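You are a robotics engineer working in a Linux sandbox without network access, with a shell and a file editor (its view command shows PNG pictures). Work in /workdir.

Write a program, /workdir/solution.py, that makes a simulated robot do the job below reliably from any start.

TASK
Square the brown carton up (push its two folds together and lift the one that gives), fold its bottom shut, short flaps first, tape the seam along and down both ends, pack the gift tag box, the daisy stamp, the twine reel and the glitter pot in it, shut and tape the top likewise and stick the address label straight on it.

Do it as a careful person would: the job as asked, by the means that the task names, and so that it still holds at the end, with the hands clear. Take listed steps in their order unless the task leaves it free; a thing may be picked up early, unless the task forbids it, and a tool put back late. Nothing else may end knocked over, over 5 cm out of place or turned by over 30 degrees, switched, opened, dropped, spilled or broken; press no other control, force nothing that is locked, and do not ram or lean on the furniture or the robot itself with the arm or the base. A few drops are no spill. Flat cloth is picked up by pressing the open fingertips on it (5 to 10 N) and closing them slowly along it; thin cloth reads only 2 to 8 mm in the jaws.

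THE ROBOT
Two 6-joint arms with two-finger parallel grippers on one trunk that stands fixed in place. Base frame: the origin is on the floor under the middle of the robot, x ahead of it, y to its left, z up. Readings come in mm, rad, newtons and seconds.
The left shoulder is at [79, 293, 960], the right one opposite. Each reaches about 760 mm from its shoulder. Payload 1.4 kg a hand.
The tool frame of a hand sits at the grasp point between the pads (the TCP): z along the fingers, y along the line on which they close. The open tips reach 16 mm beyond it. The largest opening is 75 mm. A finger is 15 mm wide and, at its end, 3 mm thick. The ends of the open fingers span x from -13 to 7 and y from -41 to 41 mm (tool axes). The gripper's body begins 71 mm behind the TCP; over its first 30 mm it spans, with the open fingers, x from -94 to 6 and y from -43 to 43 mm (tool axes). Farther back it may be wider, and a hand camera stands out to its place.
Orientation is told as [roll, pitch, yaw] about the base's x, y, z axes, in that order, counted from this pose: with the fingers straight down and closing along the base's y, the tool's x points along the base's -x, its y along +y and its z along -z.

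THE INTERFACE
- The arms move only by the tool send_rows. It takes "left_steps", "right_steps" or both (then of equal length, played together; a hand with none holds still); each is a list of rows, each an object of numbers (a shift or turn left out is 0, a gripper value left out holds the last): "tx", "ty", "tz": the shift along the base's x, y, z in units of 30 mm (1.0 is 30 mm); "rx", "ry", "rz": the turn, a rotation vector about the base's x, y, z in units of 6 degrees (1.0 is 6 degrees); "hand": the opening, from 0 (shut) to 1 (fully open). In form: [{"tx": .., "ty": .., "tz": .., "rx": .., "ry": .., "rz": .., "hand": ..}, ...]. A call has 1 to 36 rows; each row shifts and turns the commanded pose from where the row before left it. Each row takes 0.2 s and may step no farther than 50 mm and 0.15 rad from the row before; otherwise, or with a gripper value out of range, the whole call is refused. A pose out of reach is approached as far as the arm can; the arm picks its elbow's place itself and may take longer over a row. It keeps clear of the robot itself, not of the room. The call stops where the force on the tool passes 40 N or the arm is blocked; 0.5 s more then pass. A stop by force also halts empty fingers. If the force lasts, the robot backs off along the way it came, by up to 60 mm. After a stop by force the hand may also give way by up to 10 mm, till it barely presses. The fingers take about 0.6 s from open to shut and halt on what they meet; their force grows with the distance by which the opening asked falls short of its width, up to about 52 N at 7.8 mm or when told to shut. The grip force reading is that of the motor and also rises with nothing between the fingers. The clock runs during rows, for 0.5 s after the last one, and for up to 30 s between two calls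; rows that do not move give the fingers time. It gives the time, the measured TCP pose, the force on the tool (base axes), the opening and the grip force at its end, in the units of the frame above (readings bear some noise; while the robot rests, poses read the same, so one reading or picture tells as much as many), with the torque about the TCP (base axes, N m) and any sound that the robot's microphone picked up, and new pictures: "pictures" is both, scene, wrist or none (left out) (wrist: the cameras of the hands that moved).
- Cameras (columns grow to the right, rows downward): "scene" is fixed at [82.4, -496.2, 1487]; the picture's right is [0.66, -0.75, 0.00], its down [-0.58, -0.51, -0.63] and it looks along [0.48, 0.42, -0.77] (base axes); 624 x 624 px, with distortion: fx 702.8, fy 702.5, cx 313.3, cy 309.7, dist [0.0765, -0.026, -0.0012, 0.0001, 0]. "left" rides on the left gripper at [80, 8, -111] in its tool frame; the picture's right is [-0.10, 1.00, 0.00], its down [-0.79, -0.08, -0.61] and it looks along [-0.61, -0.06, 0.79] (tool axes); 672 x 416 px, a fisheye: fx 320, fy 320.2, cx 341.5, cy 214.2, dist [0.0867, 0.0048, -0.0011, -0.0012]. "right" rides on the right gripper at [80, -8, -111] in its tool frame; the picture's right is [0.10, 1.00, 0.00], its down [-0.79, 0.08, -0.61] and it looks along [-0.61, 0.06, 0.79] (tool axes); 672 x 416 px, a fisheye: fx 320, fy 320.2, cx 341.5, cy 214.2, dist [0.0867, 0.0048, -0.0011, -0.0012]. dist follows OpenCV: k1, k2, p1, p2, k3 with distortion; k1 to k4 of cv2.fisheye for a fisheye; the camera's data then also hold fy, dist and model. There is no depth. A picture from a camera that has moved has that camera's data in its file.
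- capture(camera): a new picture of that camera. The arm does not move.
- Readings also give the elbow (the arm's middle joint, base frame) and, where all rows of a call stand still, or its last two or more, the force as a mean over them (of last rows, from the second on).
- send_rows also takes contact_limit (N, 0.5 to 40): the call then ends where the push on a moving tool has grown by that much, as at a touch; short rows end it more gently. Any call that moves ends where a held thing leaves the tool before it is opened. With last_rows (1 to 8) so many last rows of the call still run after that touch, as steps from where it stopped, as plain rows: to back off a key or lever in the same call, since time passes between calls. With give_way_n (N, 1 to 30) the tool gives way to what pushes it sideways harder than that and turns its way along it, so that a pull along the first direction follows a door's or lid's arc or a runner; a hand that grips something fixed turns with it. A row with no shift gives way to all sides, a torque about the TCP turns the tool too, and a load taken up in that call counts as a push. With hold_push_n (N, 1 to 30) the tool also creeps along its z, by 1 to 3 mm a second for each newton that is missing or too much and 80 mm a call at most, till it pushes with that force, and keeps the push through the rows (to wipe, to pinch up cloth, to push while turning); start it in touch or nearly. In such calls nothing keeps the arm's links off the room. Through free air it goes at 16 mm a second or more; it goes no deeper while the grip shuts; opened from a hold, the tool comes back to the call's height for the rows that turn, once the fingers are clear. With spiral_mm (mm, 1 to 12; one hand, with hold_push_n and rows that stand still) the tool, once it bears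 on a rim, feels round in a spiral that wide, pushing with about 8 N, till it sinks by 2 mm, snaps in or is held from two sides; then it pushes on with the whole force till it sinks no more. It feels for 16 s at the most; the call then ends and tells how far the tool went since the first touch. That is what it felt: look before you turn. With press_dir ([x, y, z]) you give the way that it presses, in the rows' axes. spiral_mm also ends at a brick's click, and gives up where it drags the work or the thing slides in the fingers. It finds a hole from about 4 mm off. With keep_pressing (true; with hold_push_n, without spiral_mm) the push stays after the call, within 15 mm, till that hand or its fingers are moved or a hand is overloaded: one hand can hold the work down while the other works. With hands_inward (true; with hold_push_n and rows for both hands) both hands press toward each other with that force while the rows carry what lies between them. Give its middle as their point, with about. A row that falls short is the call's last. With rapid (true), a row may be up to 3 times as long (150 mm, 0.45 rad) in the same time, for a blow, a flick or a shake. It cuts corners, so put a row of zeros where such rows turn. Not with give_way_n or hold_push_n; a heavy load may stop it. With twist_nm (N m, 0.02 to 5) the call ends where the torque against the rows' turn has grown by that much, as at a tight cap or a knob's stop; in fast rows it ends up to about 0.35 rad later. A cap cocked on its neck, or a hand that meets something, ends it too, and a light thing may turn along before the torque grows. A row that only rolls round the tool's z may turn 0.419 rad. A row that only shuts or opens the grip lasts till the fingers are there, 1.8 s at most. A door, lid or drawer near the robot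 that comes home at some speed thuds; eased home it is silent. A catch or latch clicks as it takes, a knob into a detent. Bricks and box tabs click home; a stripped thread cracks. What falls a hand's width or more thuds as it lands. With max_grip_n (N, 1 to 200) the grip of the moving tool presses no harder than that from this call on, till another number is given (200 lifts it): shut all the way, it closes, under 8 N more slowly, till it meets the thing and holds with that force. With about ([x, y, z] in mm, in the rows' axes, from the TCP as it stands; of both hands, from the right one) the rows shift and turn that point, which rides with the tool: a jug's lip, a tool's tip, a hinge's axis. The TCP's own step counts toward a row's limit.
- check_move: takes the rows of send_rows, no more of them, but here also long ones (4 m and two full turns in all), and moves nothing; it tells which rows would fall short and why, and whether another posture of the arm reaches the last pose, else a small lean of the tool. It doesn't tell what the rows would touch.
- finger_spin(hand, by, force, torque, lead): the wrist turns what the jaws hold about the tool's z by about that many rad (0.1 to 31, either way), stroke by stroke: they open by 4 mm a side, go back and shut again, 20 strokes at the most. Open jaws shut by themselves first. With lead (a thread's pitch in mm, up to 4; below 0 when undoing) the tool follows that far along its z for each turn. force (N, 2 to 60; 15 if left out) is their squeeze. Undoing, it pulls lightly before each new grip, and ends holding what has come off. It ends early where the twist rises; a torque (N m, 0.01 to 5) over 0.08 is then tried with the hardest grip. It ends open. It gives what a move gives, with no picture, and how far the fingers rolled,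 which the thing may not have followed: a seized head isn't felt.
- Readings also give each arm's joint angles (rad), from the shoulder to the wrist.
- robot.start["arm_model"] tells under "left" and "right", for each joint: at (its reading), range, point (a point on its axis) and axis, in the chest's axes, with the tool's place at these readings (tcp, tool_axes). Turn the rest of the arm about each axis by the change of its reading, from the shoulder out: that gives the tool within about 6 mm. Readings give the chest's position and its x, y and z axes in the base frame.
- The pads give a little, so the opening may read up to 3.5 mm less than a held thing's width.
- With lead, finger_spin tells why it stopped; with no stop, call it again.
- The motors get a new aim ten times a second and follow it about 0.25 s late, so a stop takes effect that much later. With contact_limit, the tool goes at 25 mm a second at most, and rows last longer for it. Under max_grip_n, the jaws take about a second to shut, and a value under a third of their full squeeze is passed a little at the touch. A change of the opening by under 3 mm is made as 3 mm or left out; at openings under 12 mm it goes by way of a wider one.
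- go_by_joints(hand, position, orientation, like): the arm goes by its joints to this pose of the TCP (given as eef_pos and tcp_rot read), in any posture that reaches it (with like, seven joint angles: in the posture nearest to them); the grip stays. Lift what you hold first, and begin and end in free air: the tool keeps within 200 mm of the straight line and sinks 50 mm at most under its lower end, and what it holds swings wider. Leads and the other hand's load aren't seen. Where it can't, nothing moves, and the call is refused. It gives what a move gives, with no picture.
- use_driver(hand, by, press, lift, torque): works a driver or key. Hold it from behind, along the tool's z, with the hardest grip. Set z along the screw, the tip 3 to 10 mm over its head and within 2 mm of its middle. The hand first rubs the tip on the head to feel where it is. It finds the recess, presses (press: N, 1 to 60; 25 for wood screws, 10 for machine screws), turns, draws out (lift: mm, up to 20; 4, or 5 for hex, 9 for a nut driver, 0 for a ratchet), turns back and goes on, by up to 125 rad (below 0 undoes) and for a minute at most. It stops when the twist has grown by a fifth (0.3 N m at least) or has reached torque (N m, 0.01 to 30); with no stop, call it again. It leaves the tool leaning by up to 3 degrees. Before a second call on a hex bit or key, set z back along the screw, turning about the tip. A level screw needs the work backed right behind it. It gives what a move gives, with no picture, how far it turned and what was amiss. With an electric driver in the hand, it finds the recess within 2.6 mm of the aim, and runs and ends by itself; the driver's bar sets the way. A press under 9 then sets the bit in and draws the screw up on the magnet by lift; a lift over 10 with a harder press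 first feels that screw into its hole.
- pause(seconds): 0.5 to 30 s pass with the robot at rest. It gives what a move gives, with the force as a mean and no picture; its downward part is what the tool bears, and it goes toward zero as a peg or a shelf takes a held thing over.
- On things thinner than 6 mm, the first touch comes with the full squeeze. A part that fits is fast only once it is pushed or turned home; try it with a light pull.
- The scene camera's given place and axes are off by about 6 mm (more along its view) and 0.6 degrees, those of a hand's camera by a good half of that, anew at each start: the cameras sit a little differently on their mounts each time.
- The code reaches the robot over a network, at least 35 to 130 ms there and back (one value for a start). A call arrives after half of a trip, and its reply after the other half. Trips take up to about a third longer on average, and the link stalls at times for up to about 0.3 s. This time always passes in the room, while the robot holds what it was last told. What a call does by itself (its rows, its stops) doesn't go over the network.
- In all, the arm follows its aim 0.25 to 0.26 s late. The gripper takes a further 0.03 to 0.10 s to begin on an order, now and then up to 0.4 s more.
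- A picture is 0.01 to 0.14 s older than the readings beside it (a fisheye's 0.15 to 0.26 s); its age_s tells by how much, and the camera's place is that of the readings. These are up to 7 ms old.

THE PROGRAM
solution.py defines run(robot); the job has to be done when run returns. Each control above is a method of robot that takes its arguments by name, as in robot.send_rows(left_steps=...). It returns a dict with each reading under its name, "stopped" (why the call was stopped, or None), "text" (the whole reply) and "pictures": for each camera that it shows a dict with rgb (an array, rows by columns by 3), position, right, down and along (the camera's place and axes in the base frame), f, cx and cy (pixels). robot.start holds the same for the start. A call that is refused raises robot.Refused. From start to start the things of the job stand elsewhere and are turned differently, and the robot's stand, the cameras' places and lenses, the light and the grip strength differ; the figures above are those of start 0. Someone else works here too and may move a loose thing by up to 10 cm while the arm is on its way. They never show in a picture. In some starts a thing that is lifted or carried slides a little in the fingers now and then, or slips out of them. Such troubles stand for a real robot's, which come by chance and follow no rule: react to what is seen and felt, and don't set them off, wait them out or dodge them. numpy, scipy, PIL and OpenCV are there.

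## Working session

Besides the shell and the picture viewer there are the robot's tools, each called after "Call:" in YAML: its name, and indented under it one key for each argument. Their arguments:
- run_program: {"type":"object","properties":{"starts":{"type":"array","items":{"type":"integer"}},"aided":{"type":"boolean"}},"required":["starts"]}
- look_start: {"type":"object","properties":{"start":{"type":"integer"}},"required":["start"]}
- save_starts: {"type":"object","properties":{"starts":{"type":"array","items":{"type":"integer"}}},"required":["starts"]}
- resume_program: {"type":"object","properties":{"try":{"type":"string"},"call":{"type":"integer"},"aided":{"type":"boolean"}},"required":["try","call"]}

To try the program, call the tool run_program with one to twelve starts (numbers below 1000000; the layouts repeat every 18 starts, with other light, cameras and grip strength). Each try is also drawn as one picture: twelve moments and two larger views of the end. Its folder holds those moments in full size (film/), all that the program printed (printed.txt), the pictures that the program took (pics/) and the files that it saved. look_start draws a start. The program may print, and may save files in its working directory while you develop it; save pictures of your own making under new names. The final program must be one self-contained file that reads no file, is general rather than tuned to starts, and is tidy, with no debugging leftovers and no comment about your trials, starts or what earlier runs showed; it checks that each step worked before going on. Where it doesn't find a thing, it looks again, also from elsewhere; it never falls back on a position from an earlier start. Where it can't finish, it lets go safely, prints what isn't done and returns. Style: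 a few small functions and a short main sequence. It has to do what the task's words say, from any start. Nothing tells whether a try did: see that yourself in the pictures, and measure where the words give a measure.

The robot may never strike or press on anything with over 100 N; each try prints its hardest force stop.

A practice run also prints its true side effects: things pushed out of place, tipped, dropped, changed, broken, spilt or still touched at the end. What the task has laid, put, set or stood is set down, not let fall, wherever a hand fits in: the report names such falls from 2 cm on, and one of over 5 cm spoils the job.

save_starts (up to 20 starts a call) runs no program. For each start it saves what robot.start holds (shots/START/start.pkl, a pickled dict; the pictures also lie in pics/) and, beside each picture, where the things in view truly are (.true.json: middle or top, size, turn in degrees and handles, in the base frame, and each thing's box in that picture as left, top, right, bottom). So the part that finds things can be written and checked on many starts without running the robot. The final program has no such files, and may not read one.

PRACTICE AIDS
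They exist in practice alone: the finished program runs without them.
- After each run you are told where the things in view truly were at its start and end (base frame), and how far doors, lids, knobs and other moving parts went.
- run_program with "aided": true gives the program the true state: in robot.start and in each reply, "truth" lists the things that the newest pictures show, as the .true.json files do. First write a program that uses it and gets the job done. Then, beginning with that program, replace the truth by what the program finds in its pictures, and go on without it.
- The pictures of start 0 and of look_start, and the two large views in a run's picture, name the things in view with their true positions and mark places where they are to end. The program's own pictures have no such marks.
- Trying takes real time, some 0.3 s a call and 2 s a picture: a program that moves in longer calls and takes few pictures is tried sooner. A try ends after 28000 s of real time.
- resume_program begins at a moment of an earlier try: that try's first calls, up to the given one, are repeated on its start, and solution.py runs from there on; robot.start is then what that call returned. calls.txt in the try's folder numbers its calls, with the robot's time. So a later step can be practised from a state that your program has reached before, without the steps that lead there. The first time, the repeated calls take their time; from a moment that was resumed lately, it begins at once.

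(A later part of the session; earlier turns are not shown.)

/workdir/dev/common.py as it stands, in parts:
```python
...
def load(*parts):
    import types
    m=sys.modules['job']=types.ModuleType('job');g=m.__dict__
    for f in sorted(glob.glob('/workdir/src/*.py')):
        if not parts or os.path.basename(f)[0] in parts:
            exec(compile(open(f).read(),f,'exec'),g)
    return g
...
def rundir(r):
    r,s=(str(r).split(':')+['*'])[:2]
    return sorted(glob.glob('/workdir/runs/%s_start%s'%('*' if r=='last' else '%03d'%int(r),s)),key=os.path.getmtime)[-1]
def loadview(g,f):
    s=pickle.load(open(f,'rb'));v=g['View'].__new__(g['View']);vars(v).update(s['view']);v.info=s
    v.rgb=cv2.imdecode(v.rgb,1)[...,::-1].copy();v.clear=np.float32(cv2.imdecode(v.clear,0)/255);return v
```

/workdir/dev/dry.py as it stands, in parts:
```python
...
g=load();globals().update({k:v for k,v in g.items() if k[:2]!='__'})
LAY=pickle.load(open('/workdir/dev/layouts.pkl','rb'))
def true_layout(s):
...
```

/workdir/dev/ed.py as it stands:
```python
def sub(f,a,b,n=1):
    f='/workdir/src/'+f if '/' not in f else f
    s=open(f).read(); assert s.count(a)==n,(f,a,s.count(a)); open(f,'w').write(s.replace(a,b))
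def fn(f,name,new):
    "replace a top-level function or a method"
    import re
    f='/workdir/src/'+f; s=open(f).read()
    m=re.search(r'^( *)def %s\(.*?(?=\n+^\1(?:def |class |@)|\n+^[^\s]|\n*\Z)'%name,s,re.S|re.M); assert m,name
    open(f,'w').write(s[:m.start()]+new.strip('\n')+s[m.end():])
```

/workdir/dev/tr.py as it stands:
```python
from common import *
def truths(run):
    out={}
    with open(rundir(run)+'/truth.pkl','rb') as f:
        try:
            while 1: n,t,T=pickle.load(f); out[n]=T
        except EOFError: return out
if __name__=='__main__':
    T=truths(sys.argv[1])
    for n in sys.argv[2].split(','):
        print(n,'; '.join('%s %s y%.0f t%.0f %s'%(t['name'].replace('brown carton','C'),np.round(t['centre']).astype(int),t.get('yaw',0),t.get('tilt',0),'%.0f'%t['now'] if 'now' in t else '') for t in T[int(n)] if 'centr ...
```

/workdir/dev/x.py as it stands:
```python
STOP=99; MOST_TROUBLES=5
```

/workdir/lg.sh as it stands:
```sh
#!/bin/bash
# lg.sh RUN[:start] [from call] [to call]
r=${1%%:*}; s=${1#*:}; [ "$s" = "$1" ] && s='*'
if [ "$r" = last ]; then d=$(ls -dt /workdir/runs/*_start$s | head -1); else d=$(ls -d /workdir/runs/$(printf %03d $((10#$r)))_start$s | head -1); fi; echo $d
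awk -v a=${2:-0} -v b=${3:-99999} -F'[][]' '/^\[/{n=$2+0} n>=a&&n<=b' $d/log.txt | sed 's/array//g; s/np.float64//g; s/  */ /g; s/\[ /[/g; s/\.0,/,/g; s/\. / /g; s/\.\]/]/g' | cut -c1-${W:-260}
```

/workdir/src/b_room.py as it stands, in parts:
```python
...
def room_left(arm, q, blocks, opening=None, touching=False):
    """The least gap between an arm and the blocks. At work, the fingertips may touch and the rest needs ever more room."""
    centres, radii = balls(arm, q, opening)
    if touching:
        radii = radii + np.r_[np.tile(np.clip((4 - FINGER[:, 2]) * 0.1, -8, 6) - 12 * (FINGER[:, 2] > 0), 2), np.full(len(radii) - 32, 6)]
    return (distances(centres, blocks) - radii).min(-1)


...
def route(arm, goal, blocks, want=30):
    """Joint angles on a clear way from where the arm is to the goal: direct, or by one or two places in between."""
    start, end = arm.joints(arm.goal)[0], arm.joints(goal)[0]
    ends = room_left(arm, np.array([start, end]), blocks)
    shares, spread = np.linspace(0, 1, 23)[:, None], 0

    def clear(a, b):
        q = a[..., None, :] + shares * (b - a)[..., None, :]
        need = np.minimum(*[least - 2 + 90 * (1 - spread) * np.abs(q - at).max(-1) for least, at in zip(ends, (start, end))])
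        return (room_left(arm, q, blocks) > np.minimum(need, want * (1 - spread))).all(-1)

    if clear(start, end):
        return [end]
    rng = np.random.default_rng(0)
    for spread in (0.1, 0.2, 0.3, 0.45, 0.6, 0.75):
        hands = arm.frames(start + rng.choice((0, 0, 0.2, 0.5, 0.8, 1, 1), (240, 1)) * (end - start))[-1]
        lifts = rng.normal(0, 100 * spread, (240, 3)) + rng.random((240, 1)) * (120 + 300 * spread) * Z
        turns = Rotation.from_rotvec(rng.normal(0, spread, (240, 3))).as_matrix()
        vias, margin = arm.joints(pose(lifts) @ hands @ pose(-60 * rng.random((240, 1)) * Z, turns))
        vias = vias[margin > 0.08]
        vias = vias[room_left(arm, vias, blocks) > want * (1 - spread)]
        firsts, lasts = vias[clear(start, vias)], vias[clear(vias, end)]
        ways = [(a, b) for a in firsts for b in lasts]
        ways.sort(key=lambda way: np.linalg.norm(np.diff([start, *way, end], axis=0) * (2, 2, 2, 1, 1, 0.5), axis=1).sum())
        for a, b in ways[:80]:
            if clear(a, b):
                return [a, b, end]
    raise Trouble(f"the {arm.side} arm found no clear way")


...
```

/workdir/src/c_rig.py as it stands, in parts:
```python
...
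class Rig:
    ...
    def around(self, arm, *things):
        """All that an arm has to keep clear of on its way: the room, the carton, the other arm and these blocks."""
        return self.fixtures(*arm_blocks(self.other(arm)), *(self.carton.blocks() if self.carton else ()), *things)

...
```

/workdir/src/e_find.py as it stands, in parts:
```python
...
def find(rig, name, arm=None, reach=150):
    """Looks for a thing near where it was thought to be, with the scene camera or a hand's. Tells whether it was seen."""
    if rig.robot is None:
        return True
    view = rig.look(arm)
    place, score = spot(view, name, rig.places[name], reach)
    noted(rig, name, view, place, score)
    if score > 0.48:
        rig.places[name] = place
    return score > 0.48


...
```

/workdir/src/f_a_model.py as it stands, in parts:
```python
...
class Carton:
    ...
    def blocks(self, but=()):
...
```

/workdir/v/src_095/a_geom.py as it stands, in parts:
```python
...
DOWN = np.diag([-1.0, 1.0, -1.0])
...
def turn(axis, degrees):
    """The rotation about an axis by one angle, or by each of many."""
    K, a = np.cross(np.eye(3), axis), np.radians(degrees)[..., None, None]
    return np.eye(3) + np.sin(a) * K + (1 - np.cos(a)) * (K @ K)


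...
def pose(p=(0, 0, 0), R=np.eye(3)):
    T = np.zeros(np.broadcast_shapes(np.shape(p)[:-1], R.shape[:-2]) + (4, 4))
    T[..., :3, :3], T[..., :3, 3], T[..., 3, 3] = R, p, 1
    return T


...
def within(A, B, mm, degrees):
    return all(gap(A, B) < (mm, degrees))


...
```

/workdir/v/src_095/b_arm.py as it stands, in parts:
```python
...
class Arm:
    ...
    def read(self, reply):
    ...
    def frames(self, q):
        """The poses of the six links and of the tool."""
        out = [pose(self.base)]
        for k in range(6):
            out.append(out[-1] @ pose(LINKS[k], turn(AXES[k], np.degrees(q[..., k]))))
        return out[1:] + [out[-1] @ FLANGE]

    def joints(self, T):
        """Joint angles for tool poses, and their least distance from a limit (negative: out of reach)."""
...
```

View /workdir/v/a.png

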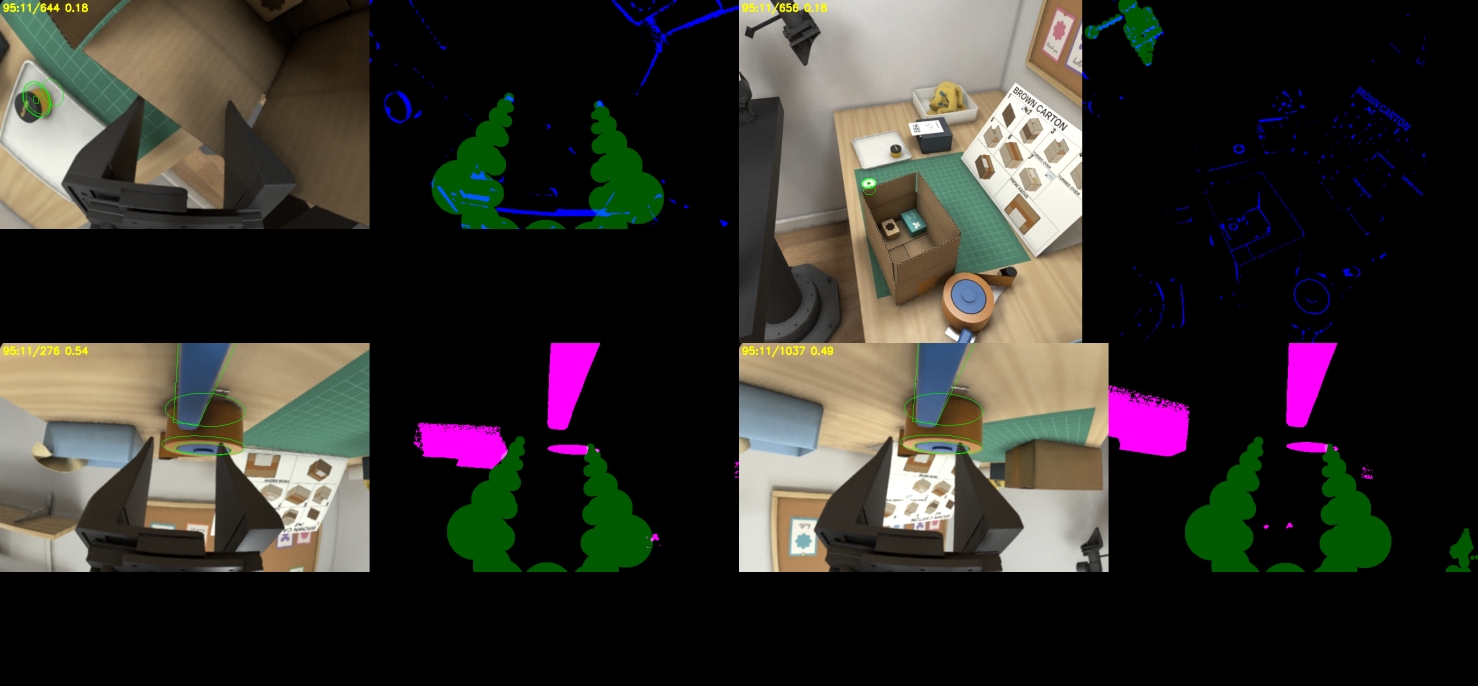

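```bash
cd /workdir; W=150 ./lg.sh 95:11 625 646 | grep "plan"; sed -n '636,646p' runs/095_start11/trace.txt | cut -c1-260; cd dev; python3 tr.py 95:11 636,638,639,640,641,642,643,644,645 "brown carton"; cat /tmp/dry_a.txt | tail -11
```

```text
[639] plan right 108.5 8.5 pack_goods/pack/pick/reach_for
636 t=1172.9 send_rows [('left_steps', 3), ('max_grip_n', 200)] pack_goods/pack/pass_on/set_free/grip stopped=None L [418.1, -37.1, 777.6] F[0.9, -1.4, 0.0] w68.2 
637 t=1174.3 send_rows [('left_steps', 4)] pack_goods/pack/pass_on/set_free/move stopped=None L [417.5, -35.7, 825.5] F[0.3, -1.9, -3.7] w68.2 
638 t=1178.5 send_rows [('left_steps', 18)] pack_goods/pack/rest/travel stopped=None L [286.2, 348.0, 1040.8] F[3.3, -1.5, 2.4] w68.2 
639 t=1179.9 send_rows [('right_steps', 3)] pack_goods/pack/pick/reach_for/grip stopped=None R [27.5, -510.5, 1030.6] F[0.1, -1.6, -0.4] w67.5 
640 t=1188.3 send_rows [('right_steps', 36)] pack_goods/pack/pick/reach_for/travel stopped=None R [379.0, -425.9, 985.6] F[-1.5, -0.7, -1.0] w67.5 
641 t=1195.2 send_rows [('right_steps', 32)] pack_goods/pack/pick/reach_for/travel stopped=None R [416.5, -32.5, 825.2] F[-1.4, -2.7, 1.3] w67.5 
642 t=1196.0 send_rows [('right_steps', 1)] pack_goods/pack/pick/reach_for/travel/move stopped=None R [417.9, -32.2, 823.9] F[-3.8, -5.6, 0.6] w67.8 
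643 t=1197.0 pause [('seconds', 0.5)] pack_goods/pack/pick/reach_for/find/look/wait stopped=None  
644 t=1197.0 capture [('camera', 'right')] pack_goods/pack/pick/reach_for/find/look stopped=None  
645 t=1197.0 capture [('camera', 'scene')] pack_goods/pack/pick/reach_for/find/look stopped=None  
646 t=1197.0 capture [('camera', 'scene')] troubled/snap/look stopped=None  
636 C [ 535 -234  792] y-92 t90 ; C left wall [ 462 -127  792] y0 t0 87; C left bottom flap [ 462 -165  746] y0 t0 90; C left top flap [ 462 -127  877] y0 t0 -0; C back bottom flap [ 419 -236  742] y0 t0 90; C back wall [ 381 -234  792] y0 t0 93; C front bottom flap [ 497 -232  742] y0 t0 90; C back top flap [ 382 -234  881] y0 t0 1; C front top flap [ 534 -234  881] y0 t0 1; C right bottom flap [ 454 -302  746] y0 t0 90
638 C [ 535 -234  792] y-92 t90 
639 C [ 535 -234  792] y-92 t90 
640 C [ 535 -234  792] y-92 t90 ; C right top flap [ 454 -340  877] y0 t0 1; C back top flap [ 382 -234  881] y0 t0 1; C right wall [ 454 -341  792] y0 t0 87; C front top flap [ 534 -234  881] y0 t0 1; C back wall [ 381 -234  792] y0 t0 93; C right bottom flap [ 454 -302  746] y0 t0 90; C back bottom flap [ 419 -236  742] y0 t0 90; C left top flap [ 462 -127  877] y0 t0 -0; C front bottom flap [ 497 -232  742] y0 t0 90
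641 C [ 536 -165  858] y-85 t92 ; C left top flap [442 -54 804] y0 t0 -1; C left wall [ 455 -128  764] y0 t0 87; C back top flap [ 368 -117  900] y0 t0 -3; C front top flap [521 -89 900] y0 t0 1; C back wall [ 384 -193  857] y0 t0 93; C left bottom flap [ 466 -186  775] y0 t0 90; C back bottom flap [ 430 -231  834] y0 t0 90; C front bottom flap [ 506 -215  832] y0 t0 90; C right top flap [ 451 -157  992] y0 t0 1
642 C [ 535 -165  858] y-85 t92 ; C left top flap [442 -54 803] y0 t0 -1; C left wall [ 455 -128  763] y0 t0 87; C back top flap [ 368 -115  899] y0 t0 -3; C front top flap [521 -88 900] y0 t0 1; C back wall [ 384 -192  857] y0 t0 93; C left bottom flap [ 466 -186  775] y0 t0 90; C back bottom flap [ 430 -230  835] y0 t0 90; C front bottom flap [ 506 -215  833] y0 t0 90; C right top flap [ 451 -154  991] y0 t0 1
643 C [ 535 -165  858] y-85 t92 ; C left top flap [442 -54 802] y0 t0 -1; C left wall [ 456 -128  763] y0 t0 87; C back top flap [ 368 -114  899] y0 t0 -3; C front top flap [521 -87 899] y0 t0 1; C back wall [ 384 -191  858] y0 t0 93; C left bottom flap [ 466 -186  775] y0 t0 90; C back bottom flap [ 429 -229  835] y0 t0 90; C front bottom flap [ 505 -215  833] y0 t0 90; C right top flap [ 451 -153  991] y0 t0 1
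644 C [ 535 -165  858] y-85 t92 ; C left top flap [442 -54 802] y0 t0 -1; C left wall [ 456 -128  763] y0 t0 87; C back top flap [ 368 -114  899] y0 t0 -3; C front top flap [521 -87 899] y0 t0 1; C back wall [ 384 -191  858] y0 t0 93; C left bottom flap [ 466 -186  775] y0 t0 90; C back bottom flap [ 429 -229  835] y0 t0 90; C front bottom flap [ 505 -215  833] y0 t0 90; C right top flap [ 451 -153  991] y0 t0 1
645 C [ 535 -165  858] y-85 t92 ; C left top flap [442 -54 802] y0 t0 -1; C left wall [ 456 -128  763] y0 t0 87; C back top flap [ 368 -114  899] y0 t0 -3; C front top flap [521 -87 899] y0 t0 1; C back wall [ 384 -191  858] y0 t0 93; C left bottom flap [ 466 -186  775] y0 t0 90; C back bottom flap [ 429 -229  835] y0 t0 90; C front bottom flap [ 505 -215  833] y0 t0 90; C right top flap [ 451 -153  991] y0 t0 1
0 |2erect <0:2.4> r6 l3 S19/26 r2  |3stand <0:5.8> l6  |4square_up <5:0.6> l1 r6 (401,-99,23)t22 cpu30
1 |2erect <1:0.6> r8 <0:0.6> r6 l1 S21/25 r3  |3stand <0:6.1> l6  |4square_up <4:0.6> l2 r6 (400,-81,25)t29 cpu37
3 |2erect <1:3.0> r7 <0:3.0> r5 l3 S23/24 r3  |3stand <0:6.0> l6  |4square_up <10:1.7> l2 r6 (383,-115,22)t27 cpu39
5 |2erect TROUBLE there is no place where the hands can do the work cpu6
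2 |2erect <0:1.7> r2 l2 S22/28 r4  |3stand <0:3.6> r4  |4square_up <7:0.6> l2 r6 (397,-83,25)t32 cpu52
7 |2erect <1:2.1> r8 <0:2.1> r6 l2 S20/23 r2  |3stand <0:4.3> l4  |4square_up <5:1.0> l4 r6 (404,-123,19) cpu25
4 |2erect <1:-0.2> r7 <1:-0.2> r4 l1 S17/18 r-0!  |3stand <0:3.8> r4  |4square_up <4:0.6> l3 r6 (437,-130,16) cpu31
9 |2erect <0:0.3> r5 l0 S19/29 r2  |3stand <0:4.0> r4  |4square_up <5:0.6> l2 r6 (404,-84,24) cpu32
6 |2erect <0:1.1> r1 l1 S21/22 r2  |3stand <0:6.2> l6  |4square_up <12:0.7> l1 r6 (382,-108,23)t28 cpu34
```

```bash
cd /workdir; cat > /tmp/e4.py <<'EOF'
import sys; sys.path.insert(0,'/workdir/dev')
from ed import *
R='b_room.py'
sub(R,'''    shares, spread = np.linspace(0, 1, 23)[:, None], 0

    def clear(a, b):
        q = a[..., None, :] + shares * (b - a)[..., None, :]
''','''    spread = 0

    def clear(a, b, count=70):
        q = a[..., None, :] + np.linspace(0, 1, count)[:, None] * (b - a)[..., None, :]
''')
sub(R,'''vias[clear(start, vias)], vias[clear(vias, end)]''','''vias[clear(start, vias, 15)], vias[clear(vias, end, 15)]''')
sub(R,'''            if clear(a, b):
''','''            if clear(a, b, 15) and clear(a, b) and clear(start, a) and clear(b, end):
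''')
EOF
python3 /tmp/e4.py; cd dev; cat > t70.py <<'EOF'
from common import *
import time
g=load();globals().update({k:v for k,v in g.items() if k[:2]!='__'})
v=loadview(g,glob.glob(rundir('95:11')+'/v_0644*')[0]);I=v.info
n,rig=pickle.load(open(rundir('95:11')+'/ck_10.pkl','rb'))
rig.carton=I['carton'];rig.places=I['places']
R=rig.right;R.opening=.9
goal=I['arms']['right'][0];rig.left.goal=I['arms']['left'][0]
R.goal=pose(R.base, turn(Z, -100)) @ pose((220, 0, 70), turn(Y, -20) @ DOWN)
old={};exec(''.join(open(f).read() for f in sorted(glob.glob('/workdir/v/src_095/[ab]*.py'))),old)
for f in (old['route'],route):
    t=time.time();vias=f(R,goal,rig.around(R));t=time.time()-t
    q=R.joints(R.goal)[0]
    for via in vias:
        qs=q+(via-q)*np.linspace(0,1,200)[:,None]
        r=room_left(R,qs,rig.carton.blocks());T=R.frames(qs)[-1]
        print(np.degrees(via).round(),T[-1,:3,3].round(),'min %.0f at %d'%(r.min(),r.argmin()),r[::14].round(),'len %.0f'%np.linalg.norm(np.diff(T[:,:3,3],axis=0),axis=1).sum());q=via
    print('cpu',t)
EOF
python3 t70.py
```

```text
[  48.   31.   -4.   50.  -17. -110.] [439. -16. 916.] min -4 at 182 [284. 285. 284. 282. 253. 211. 167. 127.  91.  54.  26.  32.  21.  -4.  62.] len 890
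[  48.   31.   -4.   50.  -17. -110.] [439. -16. 916.] min 77 at 0 [77. 77. 77. 77. 77. 77. 77. 77. 77. 77. 77. 77. 77. 77. 77.] len 0
[ 47.  45.  -7.  54. -15. -87.] [416. -42. 825.] min 54 at 199 [77. 75. 73. 71. 69. 67. 66. 65. 64. 64. 64. 64. 64. 61. 55.] len 97
cpu 0.914949893951416
[ 39.  19.  -2.  45.   7. -79.] [435. -26. 971.] min 35 at 180 [284. 285. 284. 283. 252. 215. 173. 131.  93.  64.  62.  72.  61.  36.  83.] len 852
[ 39.  19.  -2.  45.   7. -79.] [435. -26. 971.] min 95 at 0 [95. 95. 95. 95. 95. 95. 95. 95. 95. 95. 95. 95. 95. 95. 95.] len 0
[ 47.  45.  -7.  54. -15. -87.] [416. -42. 825.] min 54 at 199 [95. 90. 85. 81. 76. 73. 70. 67. 65. 64. 63. 62. 58. 56. 54.] len 149
cpu 1.07718825340271
```

```bash
cd /workdir; cat > /tmp/e5.py <<'EOF'
import sys; sys.path.insert(0,'/workdir/dev')
from ed import *
sub('e_find.py','''    if score > 0.48:
        rig.places[name] = place
    return score > 0.48
''','''    seen = score > (0.38 if within(place, rig.places[name], 22, 10) else 0.48)
    if seen:
        rig.places[name] = place
    return seen
''')
EOF
python3 /tmp/e5.py; cat /tmp/dry_a.txt | tail -9; echo "STOP=4; MOST_TROUBLES=3; SNAPS=False" > dev/x.py; ./build.sh dev/x.py
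```

```text
5 |2erect TROUBLE there is no place where the hands can do the work cpu6
2 |2erect <0:1.7> r2 l2 S22/28 r4  |3stand <0:3.6> r4  |4square_up <7:0.6> l2 r6 (397,-83,25)t32 cpu52
7 |2erect <1:2.1> r8 <0:2.1> r6 l2 S20/23 r2  |3stand <0:4.3> l4  |4square_up <5:1.0> l4 r6 (404,-123,19) cpu25
4 |2erect <1:-0.2> r7 <1:-0.2> r4 l1 S17/18 r-0!  |3stand <0:3.8> r4  |4square_up <4:0.6> l3 r6 (437,-130,16) cpu31
9 |2erect <0:0.3> r5 l0 S19/29 r2  |3stand <0:4.0> r4  |4square_up <5:0.6> l2 r6 (404,-84,24) cpu32
6 |2erect <0:1.1> r1 l1 S21/22 r2  |3stand <0:6.2> l6  |4square_up <12:0.7> l1 r6 (382,-108,23)t28 cpu34
11 |2erect <1:0.9> r7 <0:0.9> r6 l4 S22/20 r1  |3stand <0:5.3> l5  |4square_up <8:0.6> l4 r6 (419,-134,17) cpu23
8 |2erect <0:1.9> r6 l2 S20/22 r2  |3stand <0:4.7> l5  |4square_up <8:1.9> l2 r6 (382,-135,19) cpu20
13 |2erect TROUBLE there is no place where the hands can do the work cpu6
```

Call:
run_program:
  starts: [1,3,7,8,9,15,4,12,17,10,11,0]
  aided: true

```text
start 1: the program ran to its end; ended at 236 s after 136 calls; force stops 0; side effects: none; picture: runs/096_start1/film.png
truly, at the start (base frame, mm): brown carton middle [378.0, -112.0, 742.0], turned -97.0 degrees; gift tag box middle [372.0, 210.0, 758.0], turned -90.0 degrees; brown carton inside top [334.0, -106.0, 818.0], turned -97.0 degrees; daisy stamp middle [288.0, 133.0, 756.0], turned -90.0 degrees; twine reel middle [288.0, 217.0, 761.0], turned -90.0 degrees; glitter pot middle [372.0, 125.0, 761.0], turned -90.0 degrees; address label middle [505.0, 145.0, 815.0], turned -94.0 degrees; brown carton left bottom flap middle [297.0, -72.0, 748.0], turned to 0.0 degrees (shut 90.0, open 0.0); brown carton front bottom flap middle [290.0, -101.0, 742.0], turned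 to 0.0 degrees (shut 90.0, open 0.0); picking tray middle [330.0, 175.0, 746.0], turned -90.0 degrees; brown carton left wall middle [381.0, -82.0, 748.0], turned to 2.0 degrees (shut 90.0, open 0.0); brown carton back bottom flap middle [272.0, -250.0, 751.0], turned to 0.0 degrees (shut 90.0, open 0.0); brown carton back wall middle [360.0, -261.0, 751.0], turned to 178.0 degrees (shut 90.0, open 0.0); brown carton right bottom flap middle [273.0, -281.0, 744.0], turned to -0.0 degrees (shut 90.0, open 0.0); brown carton right wall middle [357.0, -291.0, 744.0], turned to 2.0 degrees (shut 90.0, open 0.0); brown carton left top flap middle [466.0, -92.0, 748.0], turned to 0.0 degrees (shut 90.0, open 0.0)
truly, at the end (base frame, mm): brown carton middle [313.0, -132.0, 866.0], turned -64.0 degrees; gift tag box middle [372.0, 210.0, 758.0], turned -90.0 degrees; brown carton inside top [382.0, -98.0, 911.0], turned -64.0 degrees; daisy stamp middle [288.0, 133.0, 756.0], turned -90.0 degrees; twine reel middle [288.0, 217.0, 761.0], turned -90.0 degrees; brown carton left bottom flap middle [337.0, -6.0, 951.0], turned to 0.1 degrees (shut 90.0, open 0.0); brown carton right bottom flap middle [431.0, -197.0, 951.0], turned to 0.8 degrees (shut 90.0, open 0.0); brown carton front bottom flap middle [314.0, -132.0, 955.0], turned to 0.2 degrees (shut 90.0, open 0.0); brown carton back bottom flap middle [454.0, -71.0, 955.0], turned to 1.0 degrees (shut 90.0, open 0.0); brown carton left wall middle [337.0, -6.0, 866.0], turned to 86.8 degrees (shut 90.0, open 0.0); brown carton right wall middle [432.0, -197.0, 866.0], turned to 86.8 degrees (shut 90.0, open 0.0); brown carton back wall middle [454.0, -71.0, 866.0], turned to 93.2 degrees (shut 90.0, open 0.0);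 brown carton left top flap middle [336.0, -5.0, 782.0], turned to -1.4 degrees (shut 90.0, open 0.0); brown carton right top flap middle [431.0, -197.0, 782.0], turned to 1.2 degrees (shut 90.0, open 0.0); brown carton front top flap middle [314.0, -132.0, 778.0], turned to 0.7 degrees (shut 90.0, open 0.0); brown carton back top flap middle [454.0, -71.0, 778.0], turned to 1.6 degrees (shut 90.0, open 0.0)
truly, parts that move: brown carton left bottom flap turns from 90 (shut) to 0 (open) degrees: 0 at the start, -7.7 to 0.1 on the way, 0.1 at the end; brown carton front bottom flap turns from 90 (shut) to 0 (open) degrees: 0 at the start, 0 to 0.2 on the way, 0.2 at the end; brown carton left wall turns from 90 (shut) to 0 (open) degrees: 2 at the start, 2 to 135 on the way, 86.8 at the end; brown carton back bottom flap turns from 90 (shut) to 0 (open) degrees: 0 at the start, -21.7 to 9 on the way, 1 at the end; brown carton back wall turns from 90 (shut) to 0 (open) degrees: 178 at the start, 45 to 178 on the way, 93.2 at the end; brown carton right bottom flap turns from 90 (shut) to 0 (open) degrees: -0 at the start, -6 to 0.8 on the way, 0.8 at the end; brown carton right wall turns from 90 (shut) to 0 (open) degrees: 2 at the start, 2 to 135 on the way, 86.8 at the end; brown carton left top flap turns from 90 (shut) to 0 (open) degrees: 0 at the start, -1.4 to 0 on the way, -1.4 at the end
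done up to 5

start 3: the program ran to its end; ended at 330 s after 163 calls; force stops 0; side effects: none; picture: runs/096_start3/film.png
truly, at the start (base frame, mm): brown carton middle [495.0, -74.0, 742.0], turned -98.0 degrees; gift tag box middle [490.0, 202.0, 758.0], turned -87.0 degrees; brown carton inside top [451.0, -68.0, 818.0], turned -98.0 degrees; daisy stamp middle [409.0, 122.0, 756.0], turned -87.0 degrees; twine reel middle [405.0, 205.0, 761.0], turned -87.0 degrees; glitter pot middle [494.0, 118.0, 761.0], turned -87.0 degrees; address label middle [614.0, 152.0, 815.0], turned -89.0 degrees; picking tray middle [449.0, 165.0, 746.0], turned -87.0 degrees; brown carton back bottom flap middle [387.0, -211.0, 751.0], turned to 0.0 degrees (shut 90.0, open 0.0); brown carton front bottom flap middle [407.0, -62.0, 742.0], turned to 0.0 degrees (shut 90.0, open 0.0); brown carton left bottom flap middle [415.0, -33.0, 748.0], turned to 0.0 degrees (shut 90.0, open 0.0); brown carton right bottom flap middle [387.0, -241.0, 744.0], turned to -0.0 degrees (shut 90.0, open 0.0); brown carton back wall middle [475.0, -223.0, 751.0], turned to 178.0 degrees (shut 90.0, open 0.0); brown carton left wall middle [499.0, -44.0, 748.0], turned to 2.0 degrees (shut 90.0, open 0.0); brown carton right wall middle [471.0, -253.0, 744.0], turned to 2.0 degrees (shut 90.0, open 0.0); label feeder middle [640.0, 153.0, 777.0], turned -89.0 degrees
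truly, at the end (base frame, mm): brown carton middle [326.0, -126.0, 866.0], turned -66.0 degrees; brown carton inside top [396.0, -95.0, 911.0], turned -66.0 degrees; glitter pot middle [494.0, 118.0, 761.0], turned -87.0 degrees; address label middle [614.0, 152.0, 815.0], turned -89.0 degrees; brown carton left bottom flap middle [353.0, 1.0, 951.0], turned to 0.0 degrees (shut 90.0, open 0.0); brown carton right bottom flap middle [440.0, -194.0, 951.0], turned to -0.3 degrees (shut 90.0, open 0.0); brown carton front bottom flap middle [326.0, -126.0, 955.0], turned to 0.3 degrees (shut 90.0, open 0.0); brown carton left wall middle [353.0, 1.0, 866.0], turned to 88.5 degrees (shut 90.0, open 0.0); brown carton back bottom flap middle [470.0, -66.0, 955.0], turned to -3.3 degrees (shut 90.0, open 0.0); brown carton right wall middle [440.0, -194.0, 866.0], turned to 88.5 degrees (shut 90.0, open 0.0); brown carton back wall middle [468.0, -67.0, 866.0], turned to 91.5 degrees (shut 90.0, open 0.0); brown carton left top flap middle [353.0, 2.0, 782.0], turned to -1.3 degrees (shut 90.0, open 0.0); brown carton right top flap middle [440.0, -194.0, 782.0], turned to 0.9 degrees (shut 90.0, open 0.0); brown carton front top flap middle [326.0, -126.0, 778.0], turned to 1.1 degrees (shut 90.0, open 0.0); brown carton back top flap middle [467.0, -67.0, 778.0], turned to 1.0 degrees (shut 90.0, open 0.0); picking tray middle [449.0, 165.0, 746.0], turned -87.0 degrees
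truly, parts that move: brown carton back bottom flap turns from 90 (shut) to 0 (open) degrees: 0 at the start, -12.2 to 0 on the way, -3.3 at the end; brown carton front bottom flap turns from 90 (shut) to 0 (open) degrees: 0 at the start, 0 to 0.3 on the way, 0.3 at the end; brown carton left bottom flap turns from 90 (shut) to 0 (open) degrees: 0 at the start, -1.9 to 0.1 on the way, 0 at the end; brown carton right bottom flap turns from 90 (shut) to 0 (open) degrees: -0 at the start, -0.6 to 0.1 on the way, -0.3 at the end; brown carton back wall turns from 90 (shut) to 0 (open) degrees: 178 at the start, 45 to 178 on the way, 91.5 at the end; brown carton left wall turns from 90 (shut) to 0 (open) degrees: 2 at the start, 2 to 135 on the way, 88.5 at the end; brown carton right wall turns from 90 (shut) to 0 (open) degrees: 2 at the start, 2 to 135 on the way, 88.5 at the end; brown carton right top flap turns from 90 (shut) to 0 (open) degrees: -0 at the start, -0 to 1 on the way, 0.9 at the end
Trouble: the carton's folds did not give.
done up to 5

start 7: the program ran to its end; ended at 301 s after 161 calls; force stops 1, the hardest at 40 N; side effects: none; picture: runs/096_start7/film.png
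truly, at the start (base frame, mm): gift tag box middle [474.0, 161.0, 758.0], turned -95.0 degrees; brown carton inside top [447.0, -120.0, 818.0], turned -104.0 degrees; daisy stamp middle [383.0, 92.0, 756.0], turned -95.0 degrees; twine reel middle [391.0, 176.0, 761.0], turned -95.0 degrees; glitter pot middle [466.0, 76.0, 761.0], turned -95.0 degrees; address label middle [606.0, 95.0, 815.0], turned -85.0 degrees; picking tray middle [429.0, 130.0, 746.0], turned -95.0 degrees; brown carton back bottom flap middle [368.0, -255.0, 751.0], turned to 0.0 degrees (shut 90.0, open 0.0); brown carton front bottom flap middle [405.0, -109.0, 742.0], turned to 0.0 degrees (shut 90.0, open 0.0); brown carton left bottom flap middle [416.0, -81.0, 748.0], turned to 0.0 degrees (shut 90.0, open 0.0); brown carton right bottom flap middle [364.0, -285.0, 744.0], turned to -0.0 degrees (shut 90.0, open 0.0); brown carton back wall middle [454.0, -276.0, 751.0], turned to 178.0 degrees (shut 90.0, open 0.0); brown carton left wall middle [498.0, -102.0, 748.0], turned to 2.0 degrees (shut 90.0, open 0.0); brown carton right wall middle [446.0, -306.0, 744.0], turned to 2.0 degrees (shut 90.0, open 0.0); brown carton back top flap middle [540.0, -298.0, 751.0], turned to 0.0 degrees (shut 90.0, open 0.0); brown carton left top flap middle [580.0, -123.0, 748.0], turned to 0.0 degrees (shut 90.0, open 0.0)
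truly, at the end (base frame, mm): gift tag box middle [474.0, 161.0, 758.0], turned -95.0 degrees; brown carton inside top [396.0, -173.0, 818.0], turned -95.0 degrees; daisy stamp middle [383.0, 92.0, 756.0], turned -95.0 degrees; twine reel middle [391.0, 176.0, 761.0], turned -95.0 degrees; glitter pot middle [466.0, 76.0, 761.0], turned -95.0 degrees; address label middle [606.0, 95.0, 815.0], turned -85.0 degrees; picking tray middle [429.0, 130.0, 746.0], turned -95.0 degrees; brown carton back bottom flap middle [342.0, -280.0, 846.0], turned to 0.0 degrees (shut 90.0, open 0.0); brown carton right bottom flap middle [341.0, -331.0, 793.0], turned to 0.0 degrees (shut 90.0, open 0.0)
truly, parts that move: brown carton back bottom flap turns from 90 (shut) to 0 (open) degrees: 0 at the start, 0 to 0 on the way, 0 at the end; brown carton front bottom flap turns from 90 (shut) to 0 (open) degrees: 0 at the start, 0 to 0.1 on the way, 0.1 at the end; brown carton left bottom flap turns from 90 (shut) to 0 (open) degrees: 0 at the start, 0 to 0 on the way, 0 at the end; brown carton right bottom flap turns from 90 (shut) to 0 (open) degrees: -0 at the start, -0 to -0 on the way, 0 at the end; brown carton back wall turns from 90 (shut) to 0 (open) degrees: 178 at the start, 76.9 to 178 on the way, 137.8 at the end; brown carton left wall turns from 90 (shut) to 0 (open) degrees: 2 at the start, 2 to 103.1 on the way, 42.2 at the end; brown carton right wall turns from 90 (shut) to 0 (open) degrees: 2 at the start, 2 to 103.1 on the way, 42.2 at the end; brown carton back top flap turns from 90 (shut) to 0 (open) degrees: 0 at the start, 0 to 0 on the way, 0 at the end
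Trouble: the carton's folds did not give.
Trouble: a hand was stopped: stopped in row 5 (left hand): the force on the tool passed its limit at 40 N (the readings are from after the stop); the commanded pose is now the measured one.
Trouble: the carton is not to be seen as it should stand.
GAVE UP 2 open the carton

start 8: the program ran to its end; ended at 210 s after 114 calls; force stops 0; side effects: none; picture: runs/096_start8/film.png
truly, at the start (base frame, mm): brown carton middle [410.0, -136.0, 742.0], turned -90.0 degrees; gift tag box middle [433.0, 154.0, 758.0], turned -90.0 degrees; brown carton inside top [365.0, -136.0, 818.0], turned -90.0 degrees; daisy stamp middle [348.0, 77.0, 756.0], turned -90.0 degrees; twine reel middle [349.0, 161.0, 761.0], turned -90.0 degrees; glitter pot middle [432.0, 69.0, 761.0], turned -90.0 degrees; address label middle [558.0, 104.0, 815.0], turned -93.0 degrees; brown carton left bottom flap middle [325.0, -106.0, 748.0], turned to 0.0 degrees (shut 90.0, open 0.0); brown carton front bottom flap middle [321.0, -136.0, 742.0], turned to 0.0 degrees (shut 90.0, open 0.0); brown carton left wall middle [409.0, -106.0, 748.0], turned to 2.0 degrees (shut 90.0, open 0.0); brown carton back bottom flap middle [322.0, -286.0, 751.0], turned to 0.0 degrees (shut 90.0, open 0.0); brown carton back wall middle [411.0, -286.0, 751.0], turned to 178.0 degrees (shut 90.0, open 0.0); brown carton left top flap middle [494.0, -105.0, 748.0], turned to 0.0 degrees (shut 90.0, open 0.0); brown carton right bottom flap middle [326.0, -316.0, 744.0], turned to -0.0 degrees (shut 90.0, open 0.0); brown carton front top flap middle [498.0, -135.0, 742.0], turned to 0.0 degrees (shut 90.0, open 0.0); picking tray middle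 [390.0, 119.0, 746.0], turned -90.0 degrees
truly, at the end (base frame, mm): brown carton middle [331.0, -158.0, 866.0], turned -72.0 degrees; gift tag box middle [433.0, 154.0, 758.0], turned -90.0 degrees; brown carton inside top [404.0, -134.0, 911.0], turned -72.0 degrees; daisy stamp middle [348.0, 77.0, 756.0], turned -90.0 degrees; twine reel middle [349.0, 161.0, 761.0], turned -90.0 degrees; glitter pot middle [432.0, 69.0, 761.0], turned -90.0 degrees; address label middle [558.0, 104.0, 815.0], turned -93.0 degrees; brown carton right bottom flap middle [438.0, -237.0, 951.0], turned to -0.5 degrees (shut 90.0, open 0.0); brown carton left bottom flap middle [371.0, -34.0, 951.0], turned to -0.2 degrees (shut 90.0, open 0.0); brown carton back bottom flap middle [479.0, -112.0, 955.0], turned to -2.1 degrees (shut 90.0, open 0.0); brown carton front bottom flap middle [331.0, -158.0, 955.0], turned to 0.0 degrees (shut 90.0, open 0.0); brown carton right wall middle [438.0, -237.0, 866.0], turned to 88.7 degrees (shut 90.0, open 0.0); brown carton left wall middle [371.0, -34.0, 866.0], turned to 88.7 degrees (shut 90.0, open 0.0); brown carton back wall middle [478.0, -113.0, 866.0], turned to 91.3 degrees (shut 90.0, open 0.0); brown carton right top flap middle [438.0, -236.0, 782.0], turned to 0.9 degrees (shut 90.0, open 0.0); brown carton left top flap middle [371.0, -33.0, 782.0], turned to -1.4 degrees (shut 90.0, open 0.0)
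truly, parts that move: brown carton left bottom flap turns from 90 (shut) to 0 (open) degrees: 0 at the start, -7 to 0.3 on the way, -0.2 at the end; brown carton front bottom flap turns from 90 (shut) to 0 (open) degrees: 0 at the start, 0 to 0 on the way, 0 at the end; brown carton left wall turns from 90 (shut) to 0 (open) degrees: 2 at the start, 2 to 135 on the way, 88.7 at the end; brown carton back bottom flap turns from 90 (shut) to 0 (open) degrees: 0 at the start, -14.6 to 3.8 on the way, -2.1 at the end; brown carton back wall turns from 90 (shut) to 0 (open) degrees: 178 at the start, 45 to 178 on the way, 91.3 at the end; brown carton left top flap turns from 90 (shut) to 0 (open) degrees: 0 at the start, -1.4 to 0 on the way, -1.4 at the end; brown carton right bottom flap turns from 90 (shut) to 0 (open) degrees: -0 at the start, -2.4 to -0 on the way, -0.5 at the end; brown carton front top flap turns from 90 (shut) to 0 (open) degrees: 0 at the start, 0 to 1.4 on the way, 1.4 at the end
done up to 5

start 9: the program ran to its end; ended at 273 s after 145 calls; force stops 0; side effects: none; picture: runs/096_start9/film.png
truly, at the start (base frame, mm): brown carton middle [439.0, -85.0, 742.0], turned -111.0 degrees; gift tag box middle [422.0, 210.0, 758.0], turned -90.0 degrees; brown carton inside top [398.0, -69.0, 818.0], turned -111.0 degrees; daisy stamp middle [338.0, 133.0, 756.0], turned -90.0 degrees; twine reel middle [338.0, 217.0, 761.0], turned -90.0 degrees; glitter pot middle [422.0, 125.0, 761.0], turned -90.0 degrees; address label middle [558.0, 164.0, 815.0], turned -104.0 degrees; picking tray middle [380.0, 175.0, 746.0], turned -90.0 degrees; brown carton back bottom flap middle [303.0, -193.0, 751.0], turned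 to 0.0 degrees (shut 90.0, open 0.0); brown carton front bottom flap middle [356.0, -53.0, 742.0], turned to 0.0 degrees (shut 90.0, open 0.0); brown carton left bottom flap middle [370.0, -26.0, 748.0], turned to 0.0 degrees (shut 90.0, open 0.0); brown carton right bottom flap middle [296.0, -223.0, 744.0], turned to -0.0 degrees (shut 90.0, open 0.0); brown carton back wall middle [386.0, -225.0, 751.0], turned to 178.0 degrees (shut 90.0, open 0.0); brown carton left wall middle [450.0, -56.0, 748.0], turned to 2.0 degrees (shut 90.0, open 0.0); label feeder middle [583.0, 158.0, 777.0], turned -104.0 degrees; brown carton right wall middle [375.0, -253.0, 744.0], turned to 2.0 degrees (shut 90.0, open 0.0)
truly, at the end (base frame, mm): gift tag box middle [422.0, 210.0, 758.0], turned -90.0 degrees; brown carton inside top [355.0, -157.0, 818.0], turned -93.0 degrees; daisy stamp middle [338.0, 133.0, 756.0], turned -90.0 degrees; twine reel middle [338.0, 217.0, 761.0], turned -90.0 degrees; glitter pot middle [422.0, 125.0, 761.0], turned -90.0 degrees; address label middle [558.0, 164.0, 815.0], turned -104.0 degrees; picking tray middle [380.0, 175.0, 746.0], turned -90.0 degrees; brown carton back bottom flap middle [304.0, -291.0, 807.0], turned to 0.3 degrees (shut 90.0, open 0.0); brown carton right bottom flap middle [306.0, -329.0, 773.0], turned to 0.1 degrees (shut 90.0, open 0.0)
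truly, parts that move: brown carton back bottom flap turns from 90 (shut) to 0 (open) degrees: 0 at the start, 0 to 0.3 on the way, 0.3 at the end; brown carton front bottom flap turns from 90 (shut) to 0 (open) degrees: 0 at the start, 0 to 0.2 on the way, 0.2 at the end; brown carton left bottom flap turns from 90 (shut) to 0 (open) degrees: 0 at the start, 0 to 0 on the way, 0 at the end; brown carton right bottom flap turns from 90 (shut) to 0 (open) degrees: -0 at the start, -0 to 0.1 on the way, 0.1 at the end; brown carton back wall turns from 90 (shut) to 0 (open) degrees: 178 at the start, 77.8 to 178 on the way, 155.7 at the end; brown carton left wall turns from 90 (shut) to 0 (open) degrees: 2 at the start, 2 to 102.2 on the way, 24.3 at the end; brown carton right wall turns from 90 (shut) to 0 (open) degrees: 2 at the start, 2 to 39.6 on the way, 24.3 at the end; brown carton right top flap turns from 90 (shut) to 0 (open) degrees: -0 at the start, -0 to -0 on the way, 0 at the end
Trouble: the fingers missed the flap.
Trouble: the carton is not to be seen as it should stand.
Trouble: the carton is not to be seen as it should stand.
GAVE UP 3 stand it up

start 15: the program ran to its end; ended at 272 s after 136 calls; force stops 0; side effects: none; picture: runs/096_start15/film.png
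truly, at the start (base frame, mm): brown carton middle [529.0, -152.0, 742.0], turned -82.0 degrees; gift tag box middle [522.0, 160.0, 758.0], turned -90.0 degrees; brown carton inside top [485.0, -158.0, 818.0], turned -82.0 degrees; daisy stamp middle [438.0, 83.0, 756.0], turned -90.0 degrees; twine reel middle [438.0, 167.0, 761.0], turned -90.0 degrees; glitter pot middle [522.0, 75.0, 761.0], turned -90.0 degrees; address label middle [657.0, 88.0, 815.0], turned -95.0 degrees; brown carton left bottom flap middle [441.0, -133.0, 748.0], turned to 0.0 degrees (shut 90.0, open 0.0); brown carton front bottom flap middle [441.0, -164.0, 742.0], turned to 0.0 degrees (shut 90.0, open 0.0); picking tray middle [480.0, 125.0, 746.0], turned -90.0 degrees; brown carton back bottom flap middle [461.0, -312.0, 751.0], turned to 0.0 degrees (shut 90.0, open 0.0); brown carton left wall middle [525.0, -122.0, 748.0], turned to 2.0 degrees (shut 90.0, open 0.0); brown carton right bottom flap middle [469.0, -342.0, 744.0], turned to -0.0 degrees (shut 90.0, open 0.0); brown carton back wall middle [549.0, -300.0, 751.0], turned to 178.0 degrees (shut 90.0, open 0.0); brown carton right wall middle [553.0, -330.0, 744.0], turned to 2.0 degrees (shut 90.0, open 0.0); brown carton left top flap middle [609.0, -110.0, 748.0], turned to 0.0 degrees (shut 90.0, open 0.0)
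truly, at the end (base frame, mm): brown carton middle [330.0, -186.0, 866.0], turned -75.0 degrees; gift tag box middle [522.0, 160.0, 758.0], turned -90.0 degrees; brown carton inside top [405.0, -167.0, 911.0], turned -75.0 degrees; daisy stamp middle [438.0, 83.0, 756.0], turned -90.0 degrees; twine reel middle [438.0, 167.0, 761.0], turned -90.0 degrees; glitter pot middle [522.0, 75.0, 761.0], turned -90.0 degrees; address label middle [657.0, 88.0, 815.0], turned -95.0 degrees; brown carton left bottom flap middle [378.0, -65.0, 951.0], turned to 0.2 degrees (shut 90.0, open 0.0); brown carton right bottom flap middle [432.0, -272.0, 951.0], turned to 0.2 degrees (shut 90.0, open 0.0); brown carton front bottom flap middle [331.0, -186.0, 955.0], turned to 0.1 degrees (shut 90.0, open 0.0); brown carton back bottom flap middle [479.0, -150.0, 955.0], turned to 0.8 degrees (shut 90.0, open 0.0); brown carton left wall middle [378.0, -65.0, 866.0], turned to 88.7 degrees (shut 90.0, open 0.0); brown carton right wall middle [433.0, -272.0, 866.0], turned to 88.7 degrees (shut 90.0, open 0.0); brown carton back wall middle [480.0, -150.0, 866.0], turned to 91.3 degrees (shut 90.0, open 0.0); brown carton left top flap middle [378.0, -64.0, 782.0], turned to -1.4 degrees (shut 90.0, open 0.0); brown carton right top flap middle [432.0, -271.0, 782.0], turned to 1.0 degrees (shut 90.0, open 0.0)
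truly, parts that move: brown carton left bottom flap turns from 90 (shut) to 0 (open) degrees: 0 at the start, -6.1 to 0.2 on the way, 0.2 at the end; brown carton front bottom flap turns from 90 (shut) to 0 (open) degrees: 0 at the start, 0 to 0.1 on the way, 0.1 at the end; brown carton back bottom flap turns from 90 (shut) to 0 (open) degrees: 0 at the start, -11.9 to 9.4 on the way, 0.8 at the end; brown carton left wall turns from 90 (shut) to 0 (open) degrees: 2 at the start, 2 to 135 on the way, 88.7 at the end; brown carton right bottom flap turns from 90 (shut) to 0 (open) degrees: -0 at the start, -5.2 to 0.2 on the way, 0.2 at the end; brown carton back wall turns from 90 (shut) to 0 (open) degrees: 178 at the start, 45 to 178 on the way, 91.3 at the end; brown carton right wall turns from 90 (shut) to 0 (open) degrees: 2 at the start, 2 to 135 on the way, 88.7 at the end; brown carton left top flap turns from 90 (shut) to 0 (open) degrees: 0 at the start, -1.4 to 0 on the way, -1.4 at the end
done up to 5

start 4: the program ran to its end; ended at 12 s after 15 calls; force stops 0; side effects: none; picture: runs/096_start4/film.png
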